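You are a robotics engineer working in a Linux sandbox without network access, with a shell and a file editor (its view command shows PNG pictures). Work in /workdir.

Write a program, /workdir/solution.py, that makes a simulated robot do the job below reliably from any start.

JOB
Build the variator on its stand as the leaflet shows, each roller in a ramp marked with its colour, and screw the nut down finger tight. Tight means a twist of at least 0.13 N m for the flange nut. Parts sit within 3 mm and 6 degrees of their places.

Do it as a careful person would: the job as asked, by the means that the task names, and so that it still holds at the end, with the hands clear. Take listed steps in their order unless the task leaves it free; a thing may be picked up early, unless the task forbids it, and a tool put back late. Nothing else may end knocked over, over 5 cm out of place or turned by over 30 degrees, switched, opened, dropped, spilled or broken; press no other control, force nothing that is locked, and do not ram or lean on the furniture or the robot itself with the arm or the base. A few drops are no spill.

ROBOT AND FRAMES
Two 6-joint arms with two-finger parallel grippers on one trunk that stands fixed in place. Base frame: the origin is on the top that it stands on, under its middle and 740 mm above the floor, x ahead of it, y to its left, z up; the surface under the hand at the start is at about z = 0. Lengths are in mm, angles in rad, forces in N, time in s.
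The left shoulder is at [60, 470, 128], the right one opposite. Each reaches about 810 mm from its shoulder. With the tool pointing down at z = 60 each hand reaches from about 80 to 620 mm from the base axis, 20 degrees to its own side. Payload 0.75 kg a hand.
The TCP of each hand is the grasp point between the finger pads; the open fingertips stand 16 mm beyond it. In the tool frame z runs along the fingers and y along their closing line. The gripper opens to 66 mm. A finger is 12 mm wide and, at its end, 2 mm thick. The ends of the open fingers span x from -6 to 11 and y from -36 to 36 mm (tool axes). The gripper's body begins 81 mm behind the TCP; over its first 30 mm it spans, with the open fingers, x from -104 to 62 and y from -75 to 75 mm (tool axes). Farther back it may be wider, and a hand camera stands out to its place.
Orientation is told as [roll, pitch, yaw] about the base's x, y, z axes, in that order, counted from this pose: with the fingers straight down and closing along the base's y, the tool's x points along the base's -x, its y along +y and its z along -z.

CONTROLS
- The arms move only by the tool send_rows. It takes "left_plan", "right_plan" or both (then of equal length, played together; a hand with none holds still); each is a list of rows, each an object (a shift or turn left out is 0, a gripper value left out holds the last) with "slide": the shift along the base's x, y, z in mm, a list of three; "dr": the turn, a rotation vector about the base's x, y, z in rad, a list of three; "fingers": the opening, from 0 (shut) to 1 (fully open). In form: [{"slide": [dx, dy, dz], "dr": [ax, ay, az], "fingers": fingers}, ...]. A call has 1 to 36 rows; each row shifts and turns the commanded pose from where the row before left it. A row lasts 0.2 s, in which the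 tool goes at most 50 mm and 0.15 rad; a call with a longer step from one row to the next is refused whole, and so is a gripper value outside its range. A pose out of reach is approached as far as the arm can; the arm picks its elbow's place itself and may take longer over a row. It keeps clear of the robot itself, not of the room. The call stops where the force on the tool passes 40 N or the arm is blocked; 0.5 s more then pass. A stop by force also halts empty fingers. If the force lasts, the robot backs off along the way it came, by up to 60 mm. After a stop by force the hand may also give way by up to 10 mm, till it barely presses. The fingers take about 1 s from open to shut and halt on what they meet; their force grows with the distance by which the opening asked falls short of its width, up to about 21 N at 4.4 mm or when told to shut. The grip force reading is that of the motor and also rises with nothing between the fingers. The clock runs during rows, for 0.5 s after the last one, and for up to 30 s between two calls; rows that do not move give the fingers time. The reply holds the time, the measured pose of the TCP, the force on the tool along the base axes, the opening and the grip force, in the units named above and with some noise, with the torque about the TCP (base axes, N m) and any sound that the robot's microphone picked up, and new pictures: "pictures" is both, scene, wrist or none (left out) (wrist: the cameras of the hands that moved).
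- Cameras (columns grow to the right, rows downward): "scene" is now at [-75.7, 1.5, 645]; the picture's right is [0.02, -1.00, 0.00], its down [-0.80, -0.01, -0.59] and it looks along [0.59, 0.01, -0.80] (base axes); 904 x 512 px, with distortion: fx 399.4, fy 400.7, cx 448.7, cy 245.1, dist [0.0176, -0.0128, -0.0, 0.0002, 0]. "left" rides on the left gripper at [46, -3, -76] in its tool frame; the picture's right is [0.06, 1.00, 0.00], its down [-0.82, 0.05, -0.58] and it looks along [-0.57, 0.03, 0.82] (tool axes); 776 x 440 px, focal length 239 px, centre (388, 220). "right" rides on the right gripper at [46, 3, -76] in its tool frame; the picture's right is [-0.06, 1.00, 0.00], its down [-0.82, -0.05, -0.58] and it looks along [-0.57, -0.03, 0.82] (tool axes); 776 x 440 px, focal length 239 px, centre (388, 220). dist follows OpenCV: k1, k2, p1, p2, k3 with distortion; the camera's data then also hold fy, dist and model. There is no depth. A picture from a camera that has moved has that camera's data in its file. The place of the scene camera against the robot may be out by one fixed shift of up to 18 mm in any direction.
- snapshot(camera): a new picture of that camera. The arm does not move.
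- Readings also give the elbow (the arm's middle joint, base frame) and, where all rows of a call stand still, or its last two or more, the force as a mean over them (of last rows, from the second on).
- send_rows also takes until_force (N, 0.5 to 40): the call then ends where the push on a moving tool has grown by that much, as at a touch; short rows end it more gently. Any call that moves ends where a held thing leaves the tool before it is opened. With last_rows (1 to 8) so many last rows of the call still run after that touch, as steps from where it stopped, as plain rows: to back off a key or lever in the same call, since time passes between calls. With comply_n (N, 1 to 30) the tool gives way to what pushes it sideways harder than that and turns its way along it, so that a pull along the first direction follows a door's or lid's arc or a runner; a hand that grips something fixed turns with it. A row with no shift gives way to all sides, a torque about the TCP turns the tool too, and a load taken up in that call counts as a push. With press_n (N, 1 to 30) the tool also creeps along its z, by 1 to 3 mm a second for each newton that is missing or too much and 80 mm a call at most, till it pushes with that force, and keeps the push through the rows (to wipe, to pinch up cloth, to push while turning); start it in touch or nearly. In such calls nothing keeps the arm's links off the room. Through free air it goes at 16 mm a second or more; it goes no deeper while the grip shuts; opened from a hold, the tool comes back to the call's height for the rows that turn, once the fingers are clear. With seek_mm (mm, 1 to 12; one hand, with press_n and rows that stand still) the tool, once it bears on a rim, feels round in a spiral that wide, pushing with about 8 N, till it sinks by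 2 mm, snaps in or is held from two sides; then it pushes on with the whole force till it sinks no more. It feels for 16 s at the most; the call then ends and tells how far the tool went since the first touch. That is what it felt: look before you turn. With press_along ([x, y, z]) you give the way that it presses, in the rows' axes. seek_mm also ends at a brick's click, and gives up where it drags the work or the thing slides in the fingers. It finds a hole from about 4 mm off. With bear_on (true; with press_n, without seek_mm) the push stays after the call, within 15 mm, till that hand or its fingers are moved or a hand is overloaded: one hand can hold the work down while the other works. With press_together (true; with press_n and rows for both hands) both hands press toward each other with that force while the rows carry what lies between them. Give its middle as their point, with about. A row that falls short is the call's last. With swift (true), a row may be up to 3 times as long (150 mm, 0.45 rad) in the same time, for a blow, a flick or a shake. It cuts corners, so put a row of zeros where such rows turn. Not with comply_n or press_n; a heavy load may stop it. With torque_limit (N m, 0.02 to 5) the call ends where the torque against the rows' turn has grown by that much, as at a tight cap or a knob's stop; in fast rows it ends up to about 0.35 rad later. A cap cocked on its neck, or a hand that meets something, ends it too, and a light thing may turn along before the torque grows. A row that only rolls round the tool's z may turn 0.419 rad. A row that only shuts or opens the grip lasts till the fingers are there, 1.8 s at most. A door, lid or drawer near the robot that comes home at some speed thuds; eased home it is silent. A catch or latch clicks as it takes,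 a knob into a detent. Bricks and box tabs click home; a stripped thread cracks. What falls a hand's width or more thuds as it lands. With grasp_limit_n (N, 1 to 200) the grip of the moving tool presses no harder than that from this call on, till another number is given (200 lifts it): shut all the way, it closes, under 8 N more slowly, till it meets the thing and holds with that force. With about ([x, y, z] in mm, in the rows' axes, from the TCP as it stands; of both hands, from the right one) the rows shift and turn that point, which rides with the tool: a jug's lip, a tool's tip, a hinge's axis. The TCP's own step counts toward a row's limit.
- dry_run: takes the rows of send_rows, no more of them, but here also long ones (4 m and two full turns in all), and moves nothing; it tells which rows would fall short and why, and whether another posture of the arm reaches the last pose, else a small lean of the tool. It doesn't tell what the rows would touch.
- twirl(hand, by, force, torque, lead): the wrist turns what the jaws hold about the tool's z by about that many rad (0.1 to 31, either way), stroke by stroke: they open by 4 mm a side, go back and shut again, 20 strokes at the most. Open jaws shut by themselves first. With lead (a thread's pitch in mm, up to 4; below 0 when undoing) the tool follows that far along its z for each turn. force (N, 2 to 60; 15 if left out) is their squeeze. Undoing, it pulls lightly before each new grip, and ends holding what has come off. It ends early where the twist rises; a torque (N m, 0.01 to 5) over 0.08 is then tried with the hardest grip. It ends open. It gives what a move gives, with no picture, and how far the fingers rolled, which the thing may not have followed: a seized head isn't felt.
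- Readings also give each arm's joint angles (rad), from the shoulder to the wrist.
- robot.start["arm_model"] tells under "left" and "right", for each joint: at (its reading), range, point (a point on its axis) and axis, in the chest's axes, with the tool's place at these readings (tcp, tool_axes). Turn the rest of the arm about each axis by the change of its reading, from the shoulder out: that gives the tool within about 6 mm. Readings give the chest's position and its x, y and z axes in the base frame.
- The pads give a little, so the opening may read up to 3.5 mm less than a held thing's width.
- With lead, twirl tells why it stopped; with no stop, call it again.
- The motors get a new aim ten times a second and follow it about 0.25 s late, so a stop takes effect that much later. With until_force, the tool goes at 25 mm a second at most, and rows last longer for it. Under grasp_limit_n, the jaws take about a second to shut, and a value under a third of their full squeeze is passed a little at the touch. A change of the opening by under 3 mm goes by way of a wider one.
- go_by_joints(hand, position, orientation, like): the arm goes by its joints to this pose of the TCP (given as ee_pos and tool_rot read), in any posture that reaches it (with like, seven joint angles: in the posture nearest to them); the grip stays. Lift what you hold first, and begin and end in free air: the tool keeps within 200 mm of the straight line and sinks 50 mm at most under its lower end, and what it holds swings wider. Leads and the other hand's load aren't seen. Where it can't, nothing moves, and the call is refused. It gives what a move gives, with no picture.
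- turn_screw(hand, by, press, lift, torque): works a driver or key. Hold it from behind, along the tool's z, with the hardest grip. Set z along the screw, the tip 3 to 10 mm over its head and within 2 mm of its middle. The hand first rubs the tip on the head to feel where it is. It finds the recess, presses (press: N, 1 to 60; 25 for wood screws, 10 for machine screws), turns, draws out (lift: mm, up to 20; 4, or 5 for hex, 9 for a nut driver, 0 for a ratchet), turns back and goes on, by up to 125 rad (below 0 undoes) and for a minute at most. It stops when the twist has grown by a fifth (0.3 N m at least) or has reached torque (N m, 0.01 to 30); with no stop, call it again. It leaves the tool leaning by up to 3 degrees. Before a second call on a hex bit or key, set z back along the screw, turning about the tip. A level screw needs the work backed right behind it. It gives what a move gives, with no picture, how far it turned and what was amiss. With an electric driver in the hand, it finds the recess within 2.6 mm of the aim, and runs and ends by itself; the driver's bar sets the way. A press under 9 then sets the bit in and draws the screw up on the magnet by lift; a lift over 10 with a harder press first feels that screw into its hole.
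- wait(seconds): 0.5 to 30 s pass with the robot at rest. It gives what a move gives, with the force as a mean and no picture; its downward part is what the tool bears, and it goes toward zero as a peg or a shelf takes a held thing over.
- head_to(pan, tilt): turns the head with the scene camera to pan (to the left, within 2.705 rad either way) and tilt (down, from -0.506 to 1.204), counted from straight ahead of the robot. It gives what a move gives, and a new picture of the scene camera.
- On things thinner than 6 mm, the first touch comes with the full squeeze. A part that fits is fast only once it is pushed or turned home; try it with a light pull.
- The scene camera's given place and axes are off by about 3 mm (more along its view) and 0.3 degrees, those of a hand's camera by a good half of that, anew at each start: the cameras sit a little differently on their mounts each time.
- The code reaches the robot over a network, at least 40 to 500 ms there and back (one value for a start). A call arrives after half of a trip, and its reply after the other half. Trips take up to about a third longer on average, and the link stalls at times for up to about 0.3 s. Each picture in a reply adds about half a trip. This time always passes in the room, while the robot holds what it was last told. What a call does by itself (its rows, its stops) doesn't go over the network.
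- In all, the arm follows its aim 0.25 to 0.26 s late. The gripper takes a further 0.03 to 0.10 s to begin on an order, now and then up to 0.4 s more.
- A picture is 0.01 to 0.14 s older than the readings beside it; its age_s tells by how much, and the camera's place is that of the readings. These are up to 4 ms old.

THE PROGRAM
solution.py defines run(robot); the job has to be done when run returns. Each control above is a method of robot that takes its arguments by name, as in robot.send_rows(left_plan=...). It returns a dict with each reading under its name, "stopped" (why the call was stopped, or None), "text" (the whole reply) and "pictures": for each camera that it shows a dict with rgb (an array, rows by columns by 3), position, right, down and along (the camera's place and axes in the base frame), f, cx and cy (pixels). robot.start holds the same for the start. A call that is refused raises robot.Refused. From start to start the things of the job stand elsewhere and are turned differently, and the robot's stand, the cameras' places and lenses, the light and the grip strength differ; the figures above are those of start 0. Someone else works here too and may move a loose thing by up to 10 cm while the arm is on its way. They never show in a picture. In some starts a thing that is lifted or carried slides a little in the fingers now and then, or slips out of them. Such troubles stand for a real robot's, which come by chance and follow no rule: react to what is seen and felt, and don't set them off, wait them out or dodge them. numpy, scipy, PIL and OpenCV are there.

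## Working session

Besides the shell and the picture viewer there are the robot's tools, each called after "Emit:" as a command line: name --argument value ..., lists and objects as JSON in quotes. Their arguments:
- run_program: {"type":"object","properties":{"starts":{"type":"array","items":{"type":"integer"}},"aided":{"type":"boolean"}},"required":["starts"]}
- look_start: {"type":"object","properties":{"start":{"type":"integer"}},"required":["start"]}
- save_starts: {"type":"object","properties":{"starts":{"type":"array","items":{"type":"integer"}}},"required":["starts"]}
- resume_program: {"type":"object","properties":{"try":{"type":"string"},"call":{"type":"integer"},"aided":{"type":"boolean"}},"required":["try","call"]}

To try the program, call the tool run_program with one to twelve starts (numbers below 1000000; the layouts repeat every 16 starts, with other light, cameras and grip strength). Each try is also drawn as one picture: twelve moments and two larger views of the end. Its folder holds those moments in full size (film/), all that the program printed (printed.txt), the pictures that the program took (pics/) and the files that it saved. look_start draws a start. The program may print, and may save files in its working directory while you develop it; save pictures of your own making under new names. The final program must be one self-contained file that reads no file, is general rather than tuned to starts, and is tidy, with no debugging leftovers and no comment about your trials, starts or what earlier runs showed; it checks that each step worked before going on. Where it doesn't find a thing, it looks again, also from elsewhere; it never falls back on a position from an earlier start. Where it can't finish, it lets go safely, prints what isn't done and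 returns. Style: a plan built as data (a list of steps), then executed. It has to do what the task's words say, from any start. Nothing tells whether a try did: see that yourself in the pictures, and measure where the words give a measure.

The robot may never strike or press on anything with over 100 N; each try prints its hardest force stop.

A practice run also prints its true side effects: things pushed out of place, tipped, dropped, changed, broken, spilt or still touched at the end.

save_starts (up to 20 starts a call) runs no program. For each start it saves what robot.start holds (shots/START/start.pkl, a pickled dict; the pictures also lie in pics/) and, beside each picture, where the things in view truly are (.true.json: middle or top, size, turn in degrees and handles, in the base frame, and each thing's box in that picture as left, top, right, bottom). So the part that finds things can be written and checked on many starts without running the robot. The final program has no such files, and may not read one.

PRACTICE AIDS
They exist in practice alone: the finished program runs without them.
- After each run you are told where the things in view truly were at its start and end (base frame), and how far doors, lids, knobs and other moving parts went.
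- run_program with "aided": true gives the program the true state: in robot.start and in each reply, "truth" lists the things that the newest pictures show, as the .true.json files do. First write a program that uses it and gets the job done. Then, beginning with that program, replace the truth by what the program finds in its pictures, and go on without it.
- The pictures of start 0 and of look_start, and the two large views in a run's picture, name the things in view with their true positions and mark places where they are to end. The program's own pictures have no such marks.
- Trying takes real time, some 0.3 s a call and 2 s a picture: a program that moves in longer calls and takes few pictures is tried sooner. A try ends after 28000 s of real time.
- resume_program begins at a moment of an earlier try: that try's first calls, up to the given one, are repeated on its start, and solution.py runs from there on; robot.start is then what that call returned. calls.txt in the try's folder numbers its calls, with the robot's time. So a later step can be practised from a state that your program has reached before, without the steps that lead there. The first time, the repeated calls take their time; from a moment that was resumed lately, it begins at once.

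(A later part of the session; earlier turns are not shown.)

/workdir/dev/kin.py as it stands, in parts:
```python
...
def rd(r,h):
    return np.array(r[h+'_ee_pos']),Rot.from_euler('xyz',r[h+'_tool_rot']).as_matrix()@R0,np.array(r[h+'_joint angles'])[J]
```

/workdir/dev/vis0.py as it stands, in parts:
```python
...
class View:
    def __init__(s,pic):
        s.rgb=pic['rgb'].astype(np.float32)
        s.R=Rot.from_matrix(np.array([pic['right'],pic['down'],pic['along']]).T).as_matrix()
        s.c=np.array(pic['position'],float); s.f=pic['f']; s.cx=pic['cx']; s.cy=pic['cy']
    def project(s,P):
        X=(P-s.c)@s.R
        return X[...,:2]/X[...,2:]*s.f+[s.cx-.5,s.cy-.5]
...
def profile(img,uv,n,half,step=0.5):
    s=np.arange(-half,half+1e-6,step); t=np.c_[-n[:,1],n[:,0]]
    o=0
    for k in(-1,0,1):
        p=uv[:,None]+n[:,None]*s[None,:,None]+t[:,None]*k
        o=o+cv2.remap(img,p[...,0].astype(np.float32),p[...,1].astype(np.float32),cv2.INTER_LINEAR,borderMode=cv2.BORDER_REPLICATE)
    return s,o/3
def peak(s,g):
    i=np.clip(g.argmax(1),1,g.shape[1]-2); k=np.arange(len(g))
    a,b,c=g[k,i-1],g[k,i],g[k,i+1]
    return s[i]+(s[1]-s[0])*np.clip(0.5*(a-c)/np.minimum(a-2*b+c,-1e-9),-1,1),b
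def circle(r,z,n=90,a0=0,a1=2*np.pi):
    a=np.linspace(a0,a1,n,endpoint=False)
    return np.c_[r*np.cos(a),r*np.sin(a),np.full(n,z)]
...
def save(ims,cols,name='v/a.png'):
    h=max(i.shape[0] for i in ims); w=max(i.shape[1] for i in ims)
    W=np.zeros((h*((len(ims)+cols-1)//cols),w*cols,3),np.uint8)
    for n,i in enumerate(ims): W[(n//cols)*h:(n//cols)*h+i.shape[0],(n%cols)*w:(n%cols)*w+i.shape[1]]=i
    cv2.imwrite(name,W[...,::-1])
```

View /workdir/v/a.png

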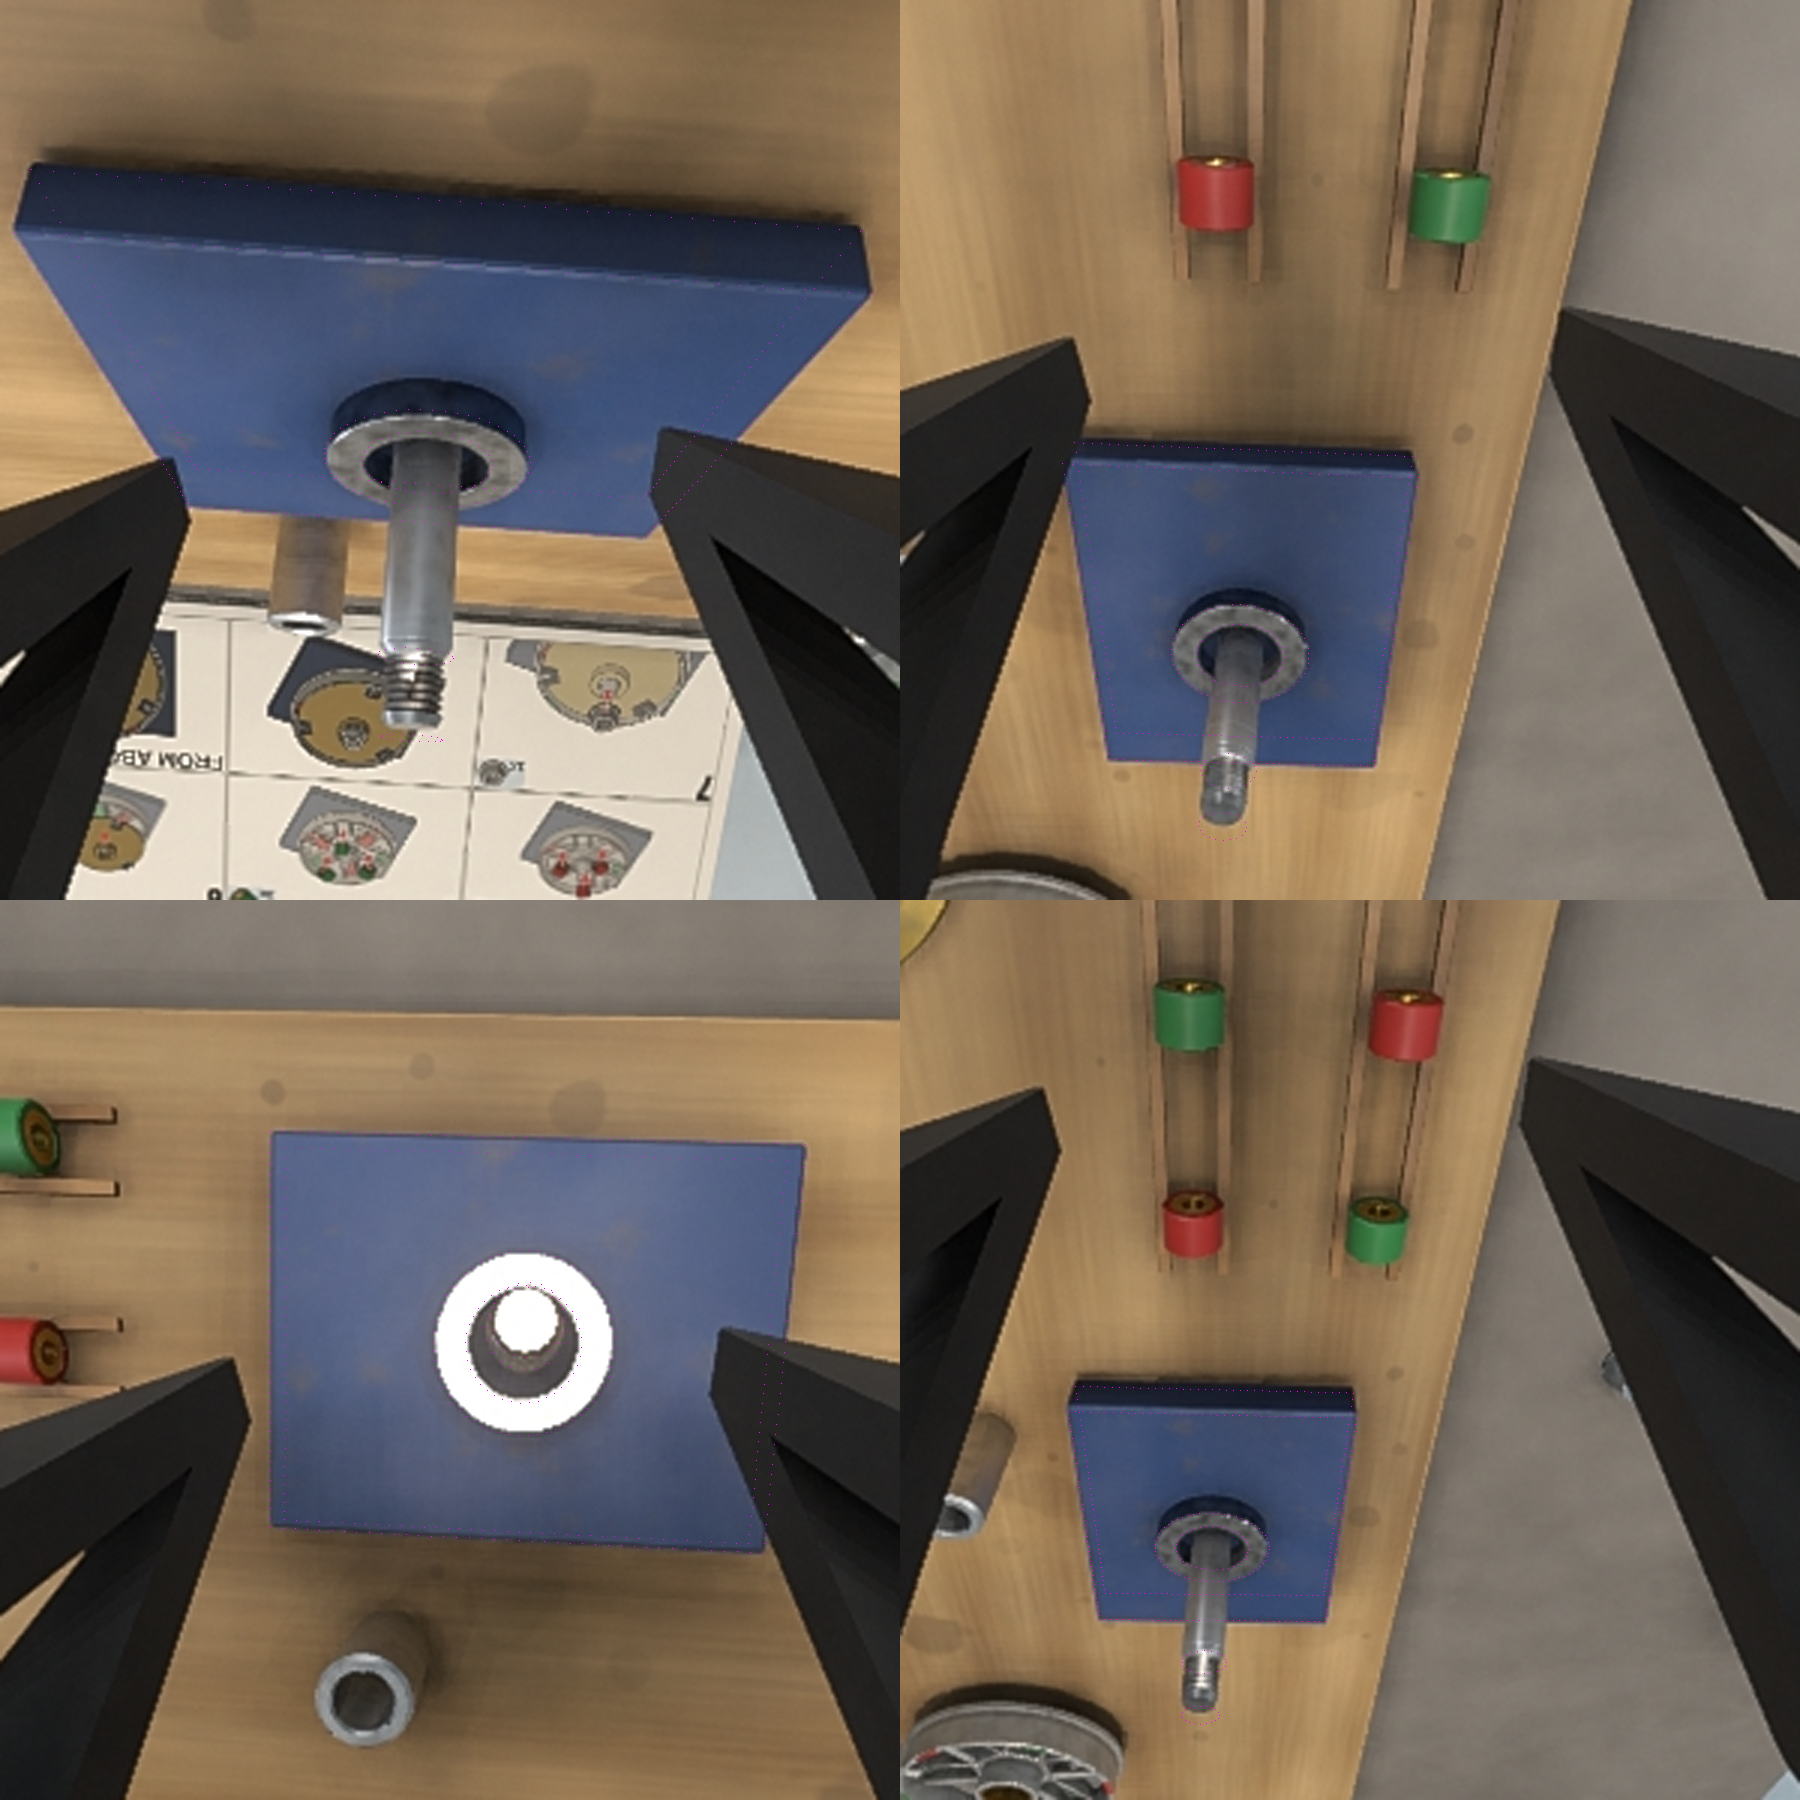

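```bash
cd /workdir; df -h . | tail -1; cat > dev/an6.py <<'EOF'
import sys,pickle; sys.path.insert(0,'dev')
from vis0 import *
st,L=pickle.load(open('runs/006_start2/log.pkl','rb'))
ims=[]
for k in (32,34,35,37):
    r=L[k][4]; print(r['right_width'],r['right_grasp_force'])
    im=r['pictures']['right']['rgb']
    ims.append((255*(im/255.)**0.5).astype(np.uint8))
im=cv2.imread('shots/2/pics/000_scene.png')[...,::-1]
ims.append(cv2.resize((255*(im[0:110,680:874]/255.)**0.5).astype(np.uint8),None,fx=4,fy=4,interpolation=cv2.INTER_CUBIC))
im=cv2.imread('shots/8/pics/000_scene.png')[...,::-1]
ims.append(cv2.resize((255*(im[80:227,0:200]/255.)**0.5).astype(np.uint8),None,fx=3,fy=3,interpolation=cv2.INTER_CUBIC)[:440])
save(ims,2)
EOF
python3 dev/an6.py
```

```text
/dev/vda        252G  1.8G   80G   3% /
66.2 0.0
33.0 0.1
16.8 0.1
0.0 23.1
```

View /workdir/v/a.png

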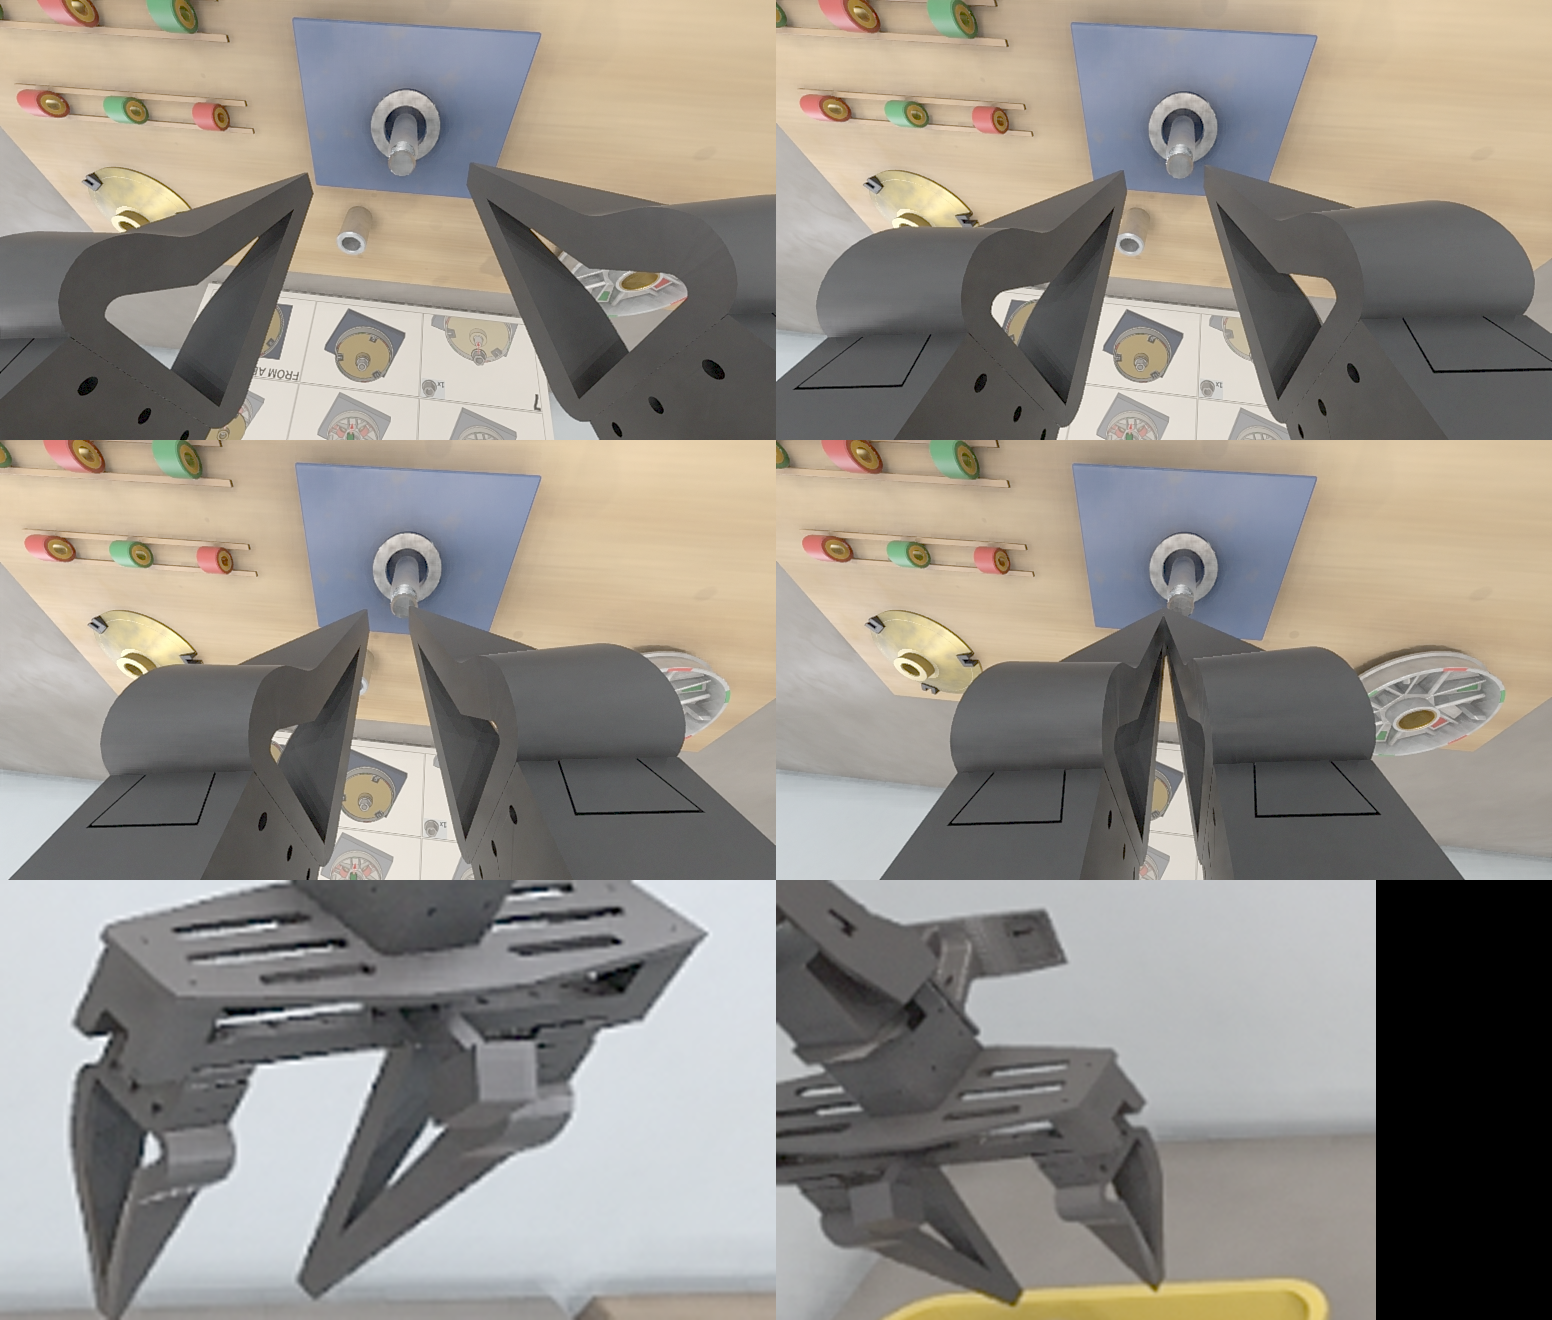

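```bash
cd /workdir; cat > dev/an7.py <<'EOF'
import sys,pickle,glob; sys.path.insert(0,'dev')
from vis0 import *
from kin import *
np.set_printoptions(precision=2,suppress=True,linewidth=200)
def toolview(r,h):
    v=View(r['pictures'][h]); x,R,q=rd(r,h); v.c=R.T@(v.c-x); v.R=R.T@v.R; v.w=r[h+'_width']; return v
data=[]
for s in (2,5,12):
    st,L=pickle.load(open(f'runs/006_start{s}/log.pkl','rb'))
    data.append([toolview(L[k][4],'right') for k in(7,15,32,33,34,35)])
v=data[0][2]
G=[]
for a,b in(((307,173),(469,163)),((313,193),(466,184)),((222,405),(553,390)),((150,225),(625,210))):
    r=least_squares(lambda x:np.r_[v.project(np.array([x[0],-33-x[1],x[2]]))-a,v.project(np.array([x[0],33+x[1],x[2]]))-b],[0,0,0]); print(r.x,r.fun); G.append(r.x)
G=np.array(G)
def pts(G,w):
    P=[];Q=[];O=[]
    for sg in(-1,1):
        g=G*[1,sg,1]+[0,sg*w/2,0]
        for i,j,t,o in((0,1,np.linspace(.2,.8,8),(0,-sg,0)),(1,2,np.linspace(.04,.6,20),(0,-sg,0)),(0,3,np.linspace(.06,.55,20),(1,0,1))):
            P.append(g[i]+t[:,None]*(g[j]-g[i])); Q.append(np.tile(g[j]-g[i],(len(t),1))); O.append(np.tile(o,(len(t),1)))
    return np.vstack(P),np.vstack(Q),np.vstack(O)
def meas(v,G,off,half):
    P,T,O=pts(G,v.w); P=P+off; uv=v.project(P); t=v.project(P+T*.01)-uv; n=np.c_[t[:,1],-t[:,0]]; n/=np.linalg.norm(n,axis=1)[:,None]
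    n*=np.sign(np.sum(n*(v.project(P+O*.1)-uv),1))[:,None]
    s,p=profile(v.rgb.max(2),uv,n,half); d,g=peak(s,np.gradient(p,axis=1)*2)
    return uv+n*d[:,None],n,g>8
for s in sorted(glob.glob('shots/*')):
    d=pickle.load(open(s+'/start.pkl','rb'))
    for h in('left','right'): data.append([toolview(d,h)])
off=np.zeros((len(data),3))
for half in(9,5,3,2):
    M=[[meas(v,G,o,half) for v in vs] for vs,o in zip(data,off)]
    def res(G,vs,o,ms): return np.concatenate([np.sum((v.project(pts(G,v.w)[0]+o)-e)*n,1)*ok for v,(e,n,ok) in zip(vs,ms)])
    for it in range(2):
        for i in range(len(data)): off[i]=least_squares(lambda o:res(G,data[i],o,M[i]),off[i],loss='cauchy',f_scale=half/4).x
        m=off[3:].mean(0); G=G+m*[1,0,1]; off-=m*[1,0,1]
        G=least_squares(lambda g:np.r_[np.concatenate([res(g.reshape(4,3),data[i],off[i],M[i]) for i in range(12)]),(g-G.ravel())*.05],G.ravel(),loss='cauchy',f_scale=half/4).x.reshape(4,3)
print(G, off[:3], off[3::2].mean(0),off[4::2].mean(0), off[3:].std(0),abs(off[3:]).max(0))
print([round(float(np.median(abs(res(G,data[i],off[i],M[i])))),2) for i in range(20)])
print(np.mean([d[0].c for d in data[3::2]],0),np.mean([d[0].c for d in data[4::2]],0),np.std([d[0].c for d in data[4::2]],0))
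print(np.std([d[0].c-o for d,o in zip(data[4::2],off[4::2])],0),[v.c for v in data[0]])
EOF
python3 dev/an7.py
```

```text
[-0.84  7.34 36.19] [-0.03 -0.52  0.03  0.51]
[-15.26   9.23  41.83] [-0.03 -0.5   0.03  0.49]
[  3.82  -7.87 -61.57] [-0.09 -3.99  0.08  3.8 ]
[ 20.62  12.5  -38.07] [ 0.19  4.05 -0.18 -3.78]
[[  8.86   0.12  17.24]
 [ -1.17  -0.15  16.46]
 [-11.82   2.97 -11.53]
 [ 11.49  17.34  -5.72]] [[-0.88  0.55 -0.25]
 [ 0.14  1.39  0.01]
 [ 1.25  0.45 -2.64]] [-0.02 -0.08  0.12] [ 0.02  0.   -0.12] [1.4  0.92 2.12] [3.91 3.57 8.73]
[0.37, 0.36, 0.27, 0.14, 0.08, 0.03, 0.08, 0.07, 0.06, 0.09, 0.08, 0.05, 0.11, 0.1, 0.11, 0.07, 0.08, 0.08, 0.13, 0.06]
[ 46.43  -2.82 -74.73] [ 46.47   2.83 -75.47] [0.22 0.25 0.18]
[1.44 1.   1.6 ] [array([ 46.38,   3.17, -75.66]), array([ 46.13,   2.85, -75.59]), array([ 46.62,   3.16, -75.61]), array([ 46.35,   2.68, -75.71]), array([ 46.34,   2.77, -75.81]), array([ 46.64,   3.18, -75.63])]
```

```bash
cd /workdir; mkdir -p src; cat > src/1_base.py <<'EOF'
"""Builds the variator on its stand: sleeve, pulley, red and green rollers, ramp plate, flange nut.

The scene camera gives the rough places of the parts. The hand cameras then fit edge models of
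the parts and of the stand, and every grip and every fit is steered by those pictures. The right
hand assembles; the left one passes over what lies beyond the right one's reach.
Lengths are in mm and angles in rad; z = 0 is the table.
"""
from collections import namedtuple

import cv2
import numpy as np
from scipy.optimize import least_squares
from scipy.spatial.transform import Rotation

X, Y, Z = np.eye(3)
TOOL_DOWN = np.diag([-1.0, 1.0, -1.0])
DEG = np.pi / 180


class Failed(Exception):
    """A step could not be done."""


# ---------------------------------------------------------------- geometry

def turn(vector):
    return Rotation.from_rotvec(vector).as_matrix()


def turn_vector(matrix):
    return Rotation.from_matrix(matrix).as_rotvec()


def unit(v):
    return v / np.maximum(np.linalg.norm(v, axis=-1, keepdims=True), 1e-12)


def norm(v):
    return float(np.linalg.norm(v))


def wrap(angle, period=2 * np.pi):
    return (angle + period / 2) % period - period / 2


def heading(v):
    return float(np.arctan2(v[1], v[0]))


def toward(angle):
    return np.array([np.cos(angle), np.sin(angle), 0.0])


def flat(v):
    return np.array([v[0], v[1], 0.0])


def swing(a, b):
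    """The least turn that takes direction a to direction b."""
    axis = np.cross(a, b)
    if norm(axis) < 1e-9:
        axis = np.cross(a, X if abs(a[0]) < 0.9 else Y)
    return turn(unit(axis) * np.arctan2(norm(np.cross(a, b)), a @ b))


class Pose(namedtuple("Pose", "p R")):
    """A position and a rotation matrix; a @ b chains two of them."""

    def __matmul__(self, other):
        return Pose(self.p + self.R @ other.p, self.R @ other.R)

    def inverse(self):
        return Pose(-self.R.T @ self.p, self.R.T)

    def points(self, local):
        return np.asarray(local) @ self.R.T + self.p

    def shifted(self, by):
        return Pose(self.p + by, self.R)

    def at_height(self, z):
        return Pose(flat(self.p) + z * Z, self.R)

    @property
    def axis(self):
        return self.R[:, 2]

    @property
    def tilt(self):
        return float(np.arccos(np.clip(self.R[2, 2], -1, 1)))

    @property
    def yaw(self):
        return float(np.arctan2(self.R[1, 0] - self.R[0, 1], self.R[0, 0] + self.R[1, 1]))


def upright(p, yaw=0.0):
    return Pose(np.array(p, float), turn(yaw * Z))


def tool_turn(yaw, lean=0.0):
    """The tool pointing down; a lean over 0 swings the fingertips away from the hand camera."""
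    return turn(yaw * Z) @ turn(-lean * Y) @ TOOL_DOWN
EOF
cat > src/2_vision.py <<'EOF'


# ---------------------------------------------------------------- pictures and edge fitting

# Colour steps from the inside of an edge to its outside; ANY takes a step of any kind.
ANY = np.zeros(3)
LIGHT = unit(np.array([1.0, 1.0, 1.0]))
DARK = -LIGHT
BLUE = unit(np.array([-1.0, 0.0, 1.0]))
RED = unit(np.array([1.0, -1.6, 0.5]))
GREEN = unit(np.array([-1.0, 1.0, 0.0]))
BRASS = unit(np.array([0.4, 0.6, -1.0]))

# Corners of a finger's gripping face in the tool frame, y counted outward from that face.
FINGER = np.array([[8.9, 0.1, 17.2], [-1.2, -0.1, 16.5], [-11.8, 3.0, -11.5], [11.5, 17.3, -5.7]])
FINGERTIP = np.array([3.8, 0.0, 16.5])

# Samples of a thing's edges: points, tangents, outward directions and colour steps.
Edges = namedtuple("Edges", "points along out tone")
# A fitted pose, with the share of its edges that were found and the number that were in view.
Fit = namedtuple("Fit", "pose share count")


class View:
    """A picture with its camera; the camera's z looks ahead and its x to the picture's right."""

    def __init__(self, picture, camera=None):
        self.rgb = np.asarray(picture["rgb"], np.float32)
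        self.camera = camera or camera_of(picture)
        self.focal = np.array([picture["f"], picture.get("fy", picture["f"])], float)
        self.centre = np.array([picture["cx"], picture["cy"]], float) - 0.5
        self.dist = np.array(picture.get("dist", np.zeros(5)), float)
        self.clear = np.ones(self.rgb.shape[:2], np.float32)

    def project(self, points):
        local = (points - self.camera.p) @ self.camera.R
        xy = local[..., :2] / np.maximum(local[..., 2:], 1.0)
        if self.dist.any():
            k1, k2, p1, p2, k3 = self.dist
            x, y = xy[..., 0], xy[..., 1]
            r2 = np.minimum(x * x + y * y, 3.0)
            gain = 1 + r2 * (k1 + r2 * (k2 + r2 * k3))
            xy = np.stack([x * gain + 2 * p1 * x * y + p2 * (r2 + 2 * x * x),
                           y * gain + 2 * p2 * x * y + p1 * (r2 + 2 * y * y)], -1)
        return xy * self.focal + self.centre

    def sees(self, pixels):
        return sample(self.clear, pixels) > 0.99

    def hide(self, points, margin=2):
        """Masks the picture of the convex body around these points."""
        hull = cv2.convexHull(np.clip(self.project(points), -4000, 4000).round().astype(np.int32))
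        cv2.fillConvexPoly(self.clear, hull, 0)
        cv2.polylines(self.clear, [hull], True, 0, 2 * margin + 1)

    def hide_fingers(self, tool, width):
        for side in (-1, 1):
            tip, heel, back, edge = FINGER
            body = np.array([tip, heel, heel + 3 * (back - heel), tip + 3 * (edge - tip),
                             tip + [0.5, 2.5, 0], [16, 70, -45], [0, 0, -45]])
            self.hide(tool.points(body * [1, side, 1] + side * width / 2 * Y))


def camera_of(picture):
    axes = np.array([picture["right"], picture["down"], picture["along"]], float).T
    return Pose(np.array(picture["position"], float), turn(turn_vector(axes)))


def sample(image, pixels):
    """The image at these pixels, interpolated; zero outside it."""
    rows = np.asarray(pixels, np.float32).reshape(-1, 2)
    padded = np.concatenate([rows, np.zeros((-len(rows) % 512, 2), np.float32)]).reshape(-1, 512, 2)
    values = cv2.remap(image, padded, None, cv2.INTER_LINEAR).reshape((-1,) + image.shape[2:])
    return values[:len(rows)].reshape(np.shape(pixels)[:-1] + image.shape[2:])


def edges(points, along, out, tone):
    points = np.atleast_2d(points)
    return Edges(points, *(np.broadcast_to(v, points.shape) for v in (along, out, tone)))


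def join(parts):
    return Edges(*(np.concatenate(column) for column in zip(*parts)))


def keep(part, wanted):
    return Edges(*(column[wanted] for column in part))


def line(a, b, out, tone, count, inset=0.1):
    a, b = np.array(a, float), np.array(b, float)
    return edges(a + np.linspace(inset, 1 - inset, count)[:, None] * (b - a), unit(b - a), out, tone)


def ring(radius, z, tone, count, outward=1):
    angle = (np.arange(count) + 0.5) * 2 * np.pi / count
    radial = np.c_[np.cos(angle), np.sin(angle), np.zeros(count)]
    return edges(radius * radial + z * Z, np.cross(Z, radial), outward * radial, tone)


def near_side(part, eye, near=True):
    """Those samples of a ring that lie on the side of its cylinder which the eye sees."""
    facing = np.sum((eye - part.points) * unit(part.points * [1, 1, 0]), 1) > 0
    return keep(part, facing == near)


def flanks(radius, z0, z1, eye, tone, count):
    """The two outlines of a cylinder's side."""
    half = np.arccos(min(radius / max(norm(eye[:2]), 1e-6), 1.0))
    normals = [toward(heading(eye) + side * half) for side in (-1, 1)]
    both = join([line(radius * n + z0 * Z, radius * n + z1 * Z, n, tone, count) for n in normals])
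    return keep(both, np.full(2 * count, half > 0.3))


def unhidden(part, eye, radius, z0, z1):
    """Those samples which a cylinder about the z axis does not hide from the eye."""
    rise = eye[2] - part.points[:, 2:]
    ends = np.clip((np.array([z0, z1]) - part.points[:, 2:]) / np.where(abs(rise) < 1e-6, 1e-6, rise), 0, 1)
    run = eye[:2] - part.points[:, :2]
    closest = -np.sum(part.points[:, :2] * run, 1) / np.maximum(np.sum(run * run, 1), 1e-9)
    t = np.clip(closest, ends.min(1), ends.max(1))
    inside = np.linalg.norm(part.points[:, :2] + t[:, None] * run, axis=1) < radius
    return keep(part, ~inside | (ends[:, 0] == ends[:, 1]))


def outline(view, shape, pose):
    """A shape's edges as this view would show them, with their pixels and outward normals."""
    part = shape(pose.inverse().points(view.camera.p))
    pixels = view.project(pose.points(part.points))
    along = view.project(pose.points(part.points + 0.1 * part.along)) - pixels
    out = view.project(pose.points(part.points + 0.1 * part.out)) - pixels
    normals = unit(along[:, ::-1] * [1, -1])
    normals *= np.where(np.sum(normals * out, 1, keepdims=True) < 0, -1, 1)
    return part, pixels, normals


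def step_strength(change, tone):
    """How much of the wanted colour step there is in these changes of colour."""
    signed = np.maximum(-np.sum(change * tone, -1), 0)
    return np.where(np.any(tone != 0, -1), signed, np.linalg.norm(change, axis=-1))


def find_edges(view, pixels, normals, tone, reach):
    """For each sample: how far along its normal the likeliest edge lies, and its strength."""
    offsets = np.arange(-reach - 1, reach + 1.01, 0.5)
    across = pixels[:, None] + normals[:, None] * offsets[:, None]
    sideways = (normals[:, ::-1] * [1, -1])[:, None]
    colours = sum(sample(view.rgb, across + k * sideways) for k in (-1, 0, 1)) / 3
    strength = step_strength(colours[:, 2:] - colours[:, :-2], tone[:, None])
    offsets, across = offsets[2:-2], across[:, 2:-2]
    before, middle, after = strength[:, :-2], strength[:, 1:-1], strength[:, 2:]
    crest = (middle >= before) & (middle > after) & view.sees(across)
    merit = crest * np.sqrt(middle) * np.exp(-0.5 * (offsets / reach) ** 2)
    best = (np.arange(len(pixels)), merit.argmax(1))
    bend = np.minimum(before[best] - 2 * middle[best] + after[best], -1e-6)
    shift = offsets[best[1]] + np.clip(0.25 * (before[best] - after[best]) / bend, -0.5, 0.5)
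    return shift, middle[best] * crest[best]


def fit_shape(view, shape, guess, slack, reaches=(6, 4, 3, 2, 2), prior=None):
    """Fits a shape's edges to the picture. slack: how far it may lie from the prior, along and
    about x, y and z."""
    pose, prior = guess, prior or guess
    stiffness = 1 / np.array(slack, float)
    for reach in reaches:
        part, pixels, normals = outline(view, shape, pose)
        seen = view.sees(pixels)
        if seen.sum() < 8:
            return Fit(guess, 0.0, 0)
        part, pixels, normals = keep(part, seen), pixels[seen], normals[seen]
        shift, strength = find_edges(view, pixels, normals, part.tone, reach)
        found = pixels + normals * shift[:, None]
        trust = np.clip((strength - 3) / 12, 0, 1)
        for scale in np.array([0.5, 0.3, 0.2, 0.2]) * reach:
            points = pose.points(part.points)
            pixels = view.project(points)
            miss = np.sum((found - pixels) * normals, 1)
            slope = np.stack([np.sum((view.project(points + 0.01 * a) - pixels) * normals, 1) / 0.01
                              for a in (X, Y, Z)], 1)
            slope = np.c_[slope, np.cross(points - pose.p, slope)]
            weight = trust / (1 + (miss / scale) ** 2) ** 2
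            off = np.r_[prior.p - pose.p, turn_vector(prior.R @ pose.R.T)]
            step = np.linalg.solve(slope.T @ (slope * weight[:, None]) + np.diag(stiffness ** 2),
                                   slope.T @ (weight * miss) + stiffness ** 2 * off)
            pose = Pose(pose.p + step[:3], turn(step[3:]) @ pose.R)
    return Fit(pose, float(np.mean((abs(miss) < 0.8) & (strength > 5))), len(miss))


def scan(view, shape, poses, shifts, blur=1.2):
    """How well the shape's edges meet the picture's at each pose (rows) and shift (columns)."""
    smooth = cv2.GaussianBlur(view.rgb, (0, 0), blur)
    du, dv = (cv2.Sobel(smooth, cv2.CV_32F, dx, 1 - dx, ksize=1) / 2 for dx in (1, 0))
    size = np.sqrt(np.sum(du * du + dv * dv, 2, keepdims=True)) + 4.0
    du, dv = du / size * view.clear[..., None], dv / size * view.clear[..., None]
    scores = []
    for pose in poses:
        part, _, normals = outline(view, shape, pose)
        pixels = view.project(pose.points(part.points) + shifts[:, None])
        change = sample(du, pixels) * normals[:, :1] + sample(dv, pixels) * normals[:, 1:]
        seen = sample(view.clear, pixels).sum(1)
        scores.append(step_strength(change, part.tone).sum(1) / np.maximum(seen, 0.6 * len(normals)))
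    return np.array(scores)


def disc(radius, step):
    """Level shifts on a grid, out to this radius."""
    ticks = np.arange(-np.floor(radius / step), radius / step + 0.01) * step
    grid = np.stack(np.meshgrid(ticks, ticks, [0.0]), -1).reshape(-1, 3)
    return grid[np.linalg.norm(grid, axis=1) <= radius]
EOF
cat > dev/devlib.py <<'EOF'
import sys,glob,pickle,os,json
ns={}
SRC=sorted(glob.glob('/workdir/src/*.py'))
for f in SRC: exec(compile(open(f).read(),f,'exec'),globals())
np.set_printoptions(precision=2,suppress=True,linewidth=200)
def overlay(view,items,k=3,box=None,size=None,text=None,mask=True):
    im=np.clip(view.rgb,0,255)
    if mask: im=im*(0.6+0.4*view.clear[...,None])+(1-view.clear[...,None])*[0,0,40]
    im=np.clip(im,0,255).astype(np.uint8)
    px=[outline(view,s,p)[1] for s,p in items]
    if box is None:
        a=np.vstack(px); a=a[(a[:,0]>0)&(a[:,0]<im.shape[1])&(a[:,1]>0)&(a[:,1]<im.shape[0])]
        if len(a)==0: a=np.array([[0,0],[im.shape[1],im.shape[0]]])
        c=(a.min(0)+a.max(0))/2; h=max((a.max(0)-a.min(0)).max()/2+12,30); box=(int(c[0]-h),int(c[1]-h),int(c[0]+h),int(c[1]+h))
    x0,y0,x1,y1=box
    if size: k=size/(x1-x0)
    M=np.array([[k,0,(0.5-x0)*k-.5],[0,k,(0.5-y0)*k-.5]])
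    im=cv2.warpAffine(im,M,(int((x1-x0)*k),int((y1-y0)*k)),flags=cv2.INTER_CUBIC)
    for n,p in enumerate(px):
        for u in p@M[:,:2].T+M[:,2]:
            if np.all(abs(u)<1e4): cv2.circle(im,(int(u[0]*16),int(u[1]*16)),20,[(255,0,255),(0,255,255),(255,255,0),(0,0,255)][n%4],-1,cv2.LINE_AA,4)
    if text: cv2.putText(im,text,(4,16),0,0.5,(0,0,0),3); cv2.putText(im,text,(4,16),0,0.5,(255,255,255),1)
    return im
def save(ims,cols,name='/workdir/v/a.png'):
    h=max(i.shape[0] for i in ims); w=max(i.shape[1] for i in ims)
    W=np.zeros((h*((len(ims)+cols-1)//cols),w*cols,3),np.uint8)
    for n,i in enumerate(ims): W[(n//cols)*h:(n//cols)*h+i.shape[0],(n%cols)*w:(n%cols)*w+i.shape[1]]=i
    cv2.imwrite(name,W[...,::-1])
def read_pose(r,h): return Pose(np.array(r[h+'_ee_pos']),Rotation.from_euler('xyz',r[h+'_tool_rot']).as_matrix()@TOOL_DOWN)
def bundle(mk,par,free,views,poses,slack,iters=(3,2,2,2),verbose=True):
    """mk(par)->shape; joint fit of dims and poses (poses have priors)"""
    par=dict(par); prior=list(poses); poses=list(poses); st=1/np.array(slack,float)
    for reach in iters:
        H=np.zeros((len(free),)*2); g=np.zeros(len(free)); sh=[]
        for i,v in enumerate(views):
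            f=fit_shape(v,mk(par),poses[i],slack,(reach+1,reach,reach),prior[i]); poses[i]=pose=f.pose; sh.append(f.share)
            part,px,nm=outline(v,mk(par),pose); seen=v.sees(px)
            s,stg=find_edges(v,px,nm,part.tone,reach)
            w=seen*np.clip((stg-3)/12,0,1)/(1+(s/(0.35*reach))**2)**2
            pts=pose.points(part.points)
            A=np.stack([np.sum((v.project(pts+.01*a)-px)*nm,1)/.01 for a in(X,Y,Z)],1); A=np.c_[A,np.cross(pts-pose.p,A)]
            B=[]
            for k in free:
                for e in(1e-4,-1e-4,1e-6):
                    p2=outline(v,mk({**par,k:par[k]+e}),pose)[1]
                    if p2.shape==px.shape: break
                B.append(np.sum((p2-px)*nm,1)/e)
            B=np.array(B).T
            AA=A.T@(A*w[:,None])+np.diag(st**2); AB=A.T@(B*w[:,None])
            ga=A.T@(w*s)+st**2*np.r_[prior[i].p-pose.p,turn_vector(prior[i].R@pose.R.T)]
            H+=B.T@(B*w[:,None])-AB.T@np.linalg.solve(AA,AB); g+=B.T@(w*s)-AB.T@np.linalg.solve(AA,ga)
        d=np.linalg.solve(H+np.eye(len(free))*.3,g)
        for k,x in zip(free,d): par[k]+=x
    if verbose: print({k:round(float(par[k]),2) for k in free},'share',np.round(np.percentile(sh,[0,50]),2))
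    poses=[fit_shape(v,mk(par),p,slack,(3,2,2),q).pose for v,p,q in zip(views,poses,prior)]
    return par,poses
EOF
cat > dev/b1.py <<'EOF'
import sys; sys.path.insert(0,'dev')
from devlib import *
def mk(d):
    def shape(eye):
        parts=[]
        for n,h,w in((X,d['a'],d['b']),(-X,d['a'],d['b']),(Y,d['b'],d['a']),(-Y,d['b'],d['a'])):
            t=np.cross(Z,n); z=(0 if eye@n>h else d['H'])*Z
            parts.append(line(n*h-t*w+z,n*h+t*w+z,n,BLUE,24,.05))
        parts+=[ring(d['ro'],d['hr'],-BLUE,40),ring(d['ri'],d['hr'],LIGHT,24,-1)]
        parts=[unhidden(join(parts),eye,8.5,12,78)]
        parts+=[flanks(d['rs'],32,60,eye,ANY,10),flanks(d['rt'],66,75,eye,ANY,5),near_side(ring(d['rt2'],d['ht'],ANY,24),eye,False)]
        return join(parts)
    return shape
par=dict(a=50,b=65,H=12,ro=22,ri=14,hr=20,rs=7.5,rt=6,rt2=5.5,ht=77)
out=pickle.load(open('dev/pnp.pkl','rb'))
for run in out:
    st,L=pickle.load(open(run+'/log.pkl','rb')); V=[]
    for e in out[run]:
        if e[8]>70 and e[7]<.2 and L[e[0]][0]!='f':
            r=L[e[0]][4]; v=View(r['pictures'][e[1]]); v.hide_fingers(read_pose(r,e[1]),r[e[1]+'_width']); v.camera=Pose(e[10],e[9]); V.append(v)
    p,poses=bundle(mk,par,list(par)[1:],V,[upright([295,-60,10])]*len(V),[20,20,20,.2,.2,.2],(3,3,2,2,2))
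    print(np.degrees([turn_vector(q.R) for q in poses]).mean(0),np.degrees([turn_vector(q.R) for q in poses]).std(0))
save([overlay(V[i],[(mk(p),poses[i])],size=600) for i in(1,13,20,21,23,24)],3)
EOF
python3 dev/b1.py
```

```text
{'b': 65.02, 'H': 12.24, 'ro': 21.19, 'ri': 13.15, 'hr': 21.49, 'rs': 7.24, 'rt': 5.92, 'rt2': 5.39, 'ht': 75.38} share [0.86 0.95]
[ 0.12 -0.2  -0.04] [0.35 0.35 0.15]
{'b': 65.02, 'H': 12.34, 'ro': 21.42, 'ri': 13.04, 'hr': 21.44, 'rs': 7.27, 'rt': 5.93, 'rt2': 5.38, 'ht': 75.66} share [0.88 0.96]
[ 0.1  -0.26  0.  ] [0.33 0.31 0.08]
{'b': 65.03, 'H': 12.3, 'ro': 21.33, 'ri': 13.08, 'hr': 21.47, 'rs': 7.29, 'rt': 5.96, 'rt2': 5.3, 'ht': 75.63} share [0.7  0.95]
[ 0.03 -0.23 -0.03] [0.37 0.3  0.12]
```

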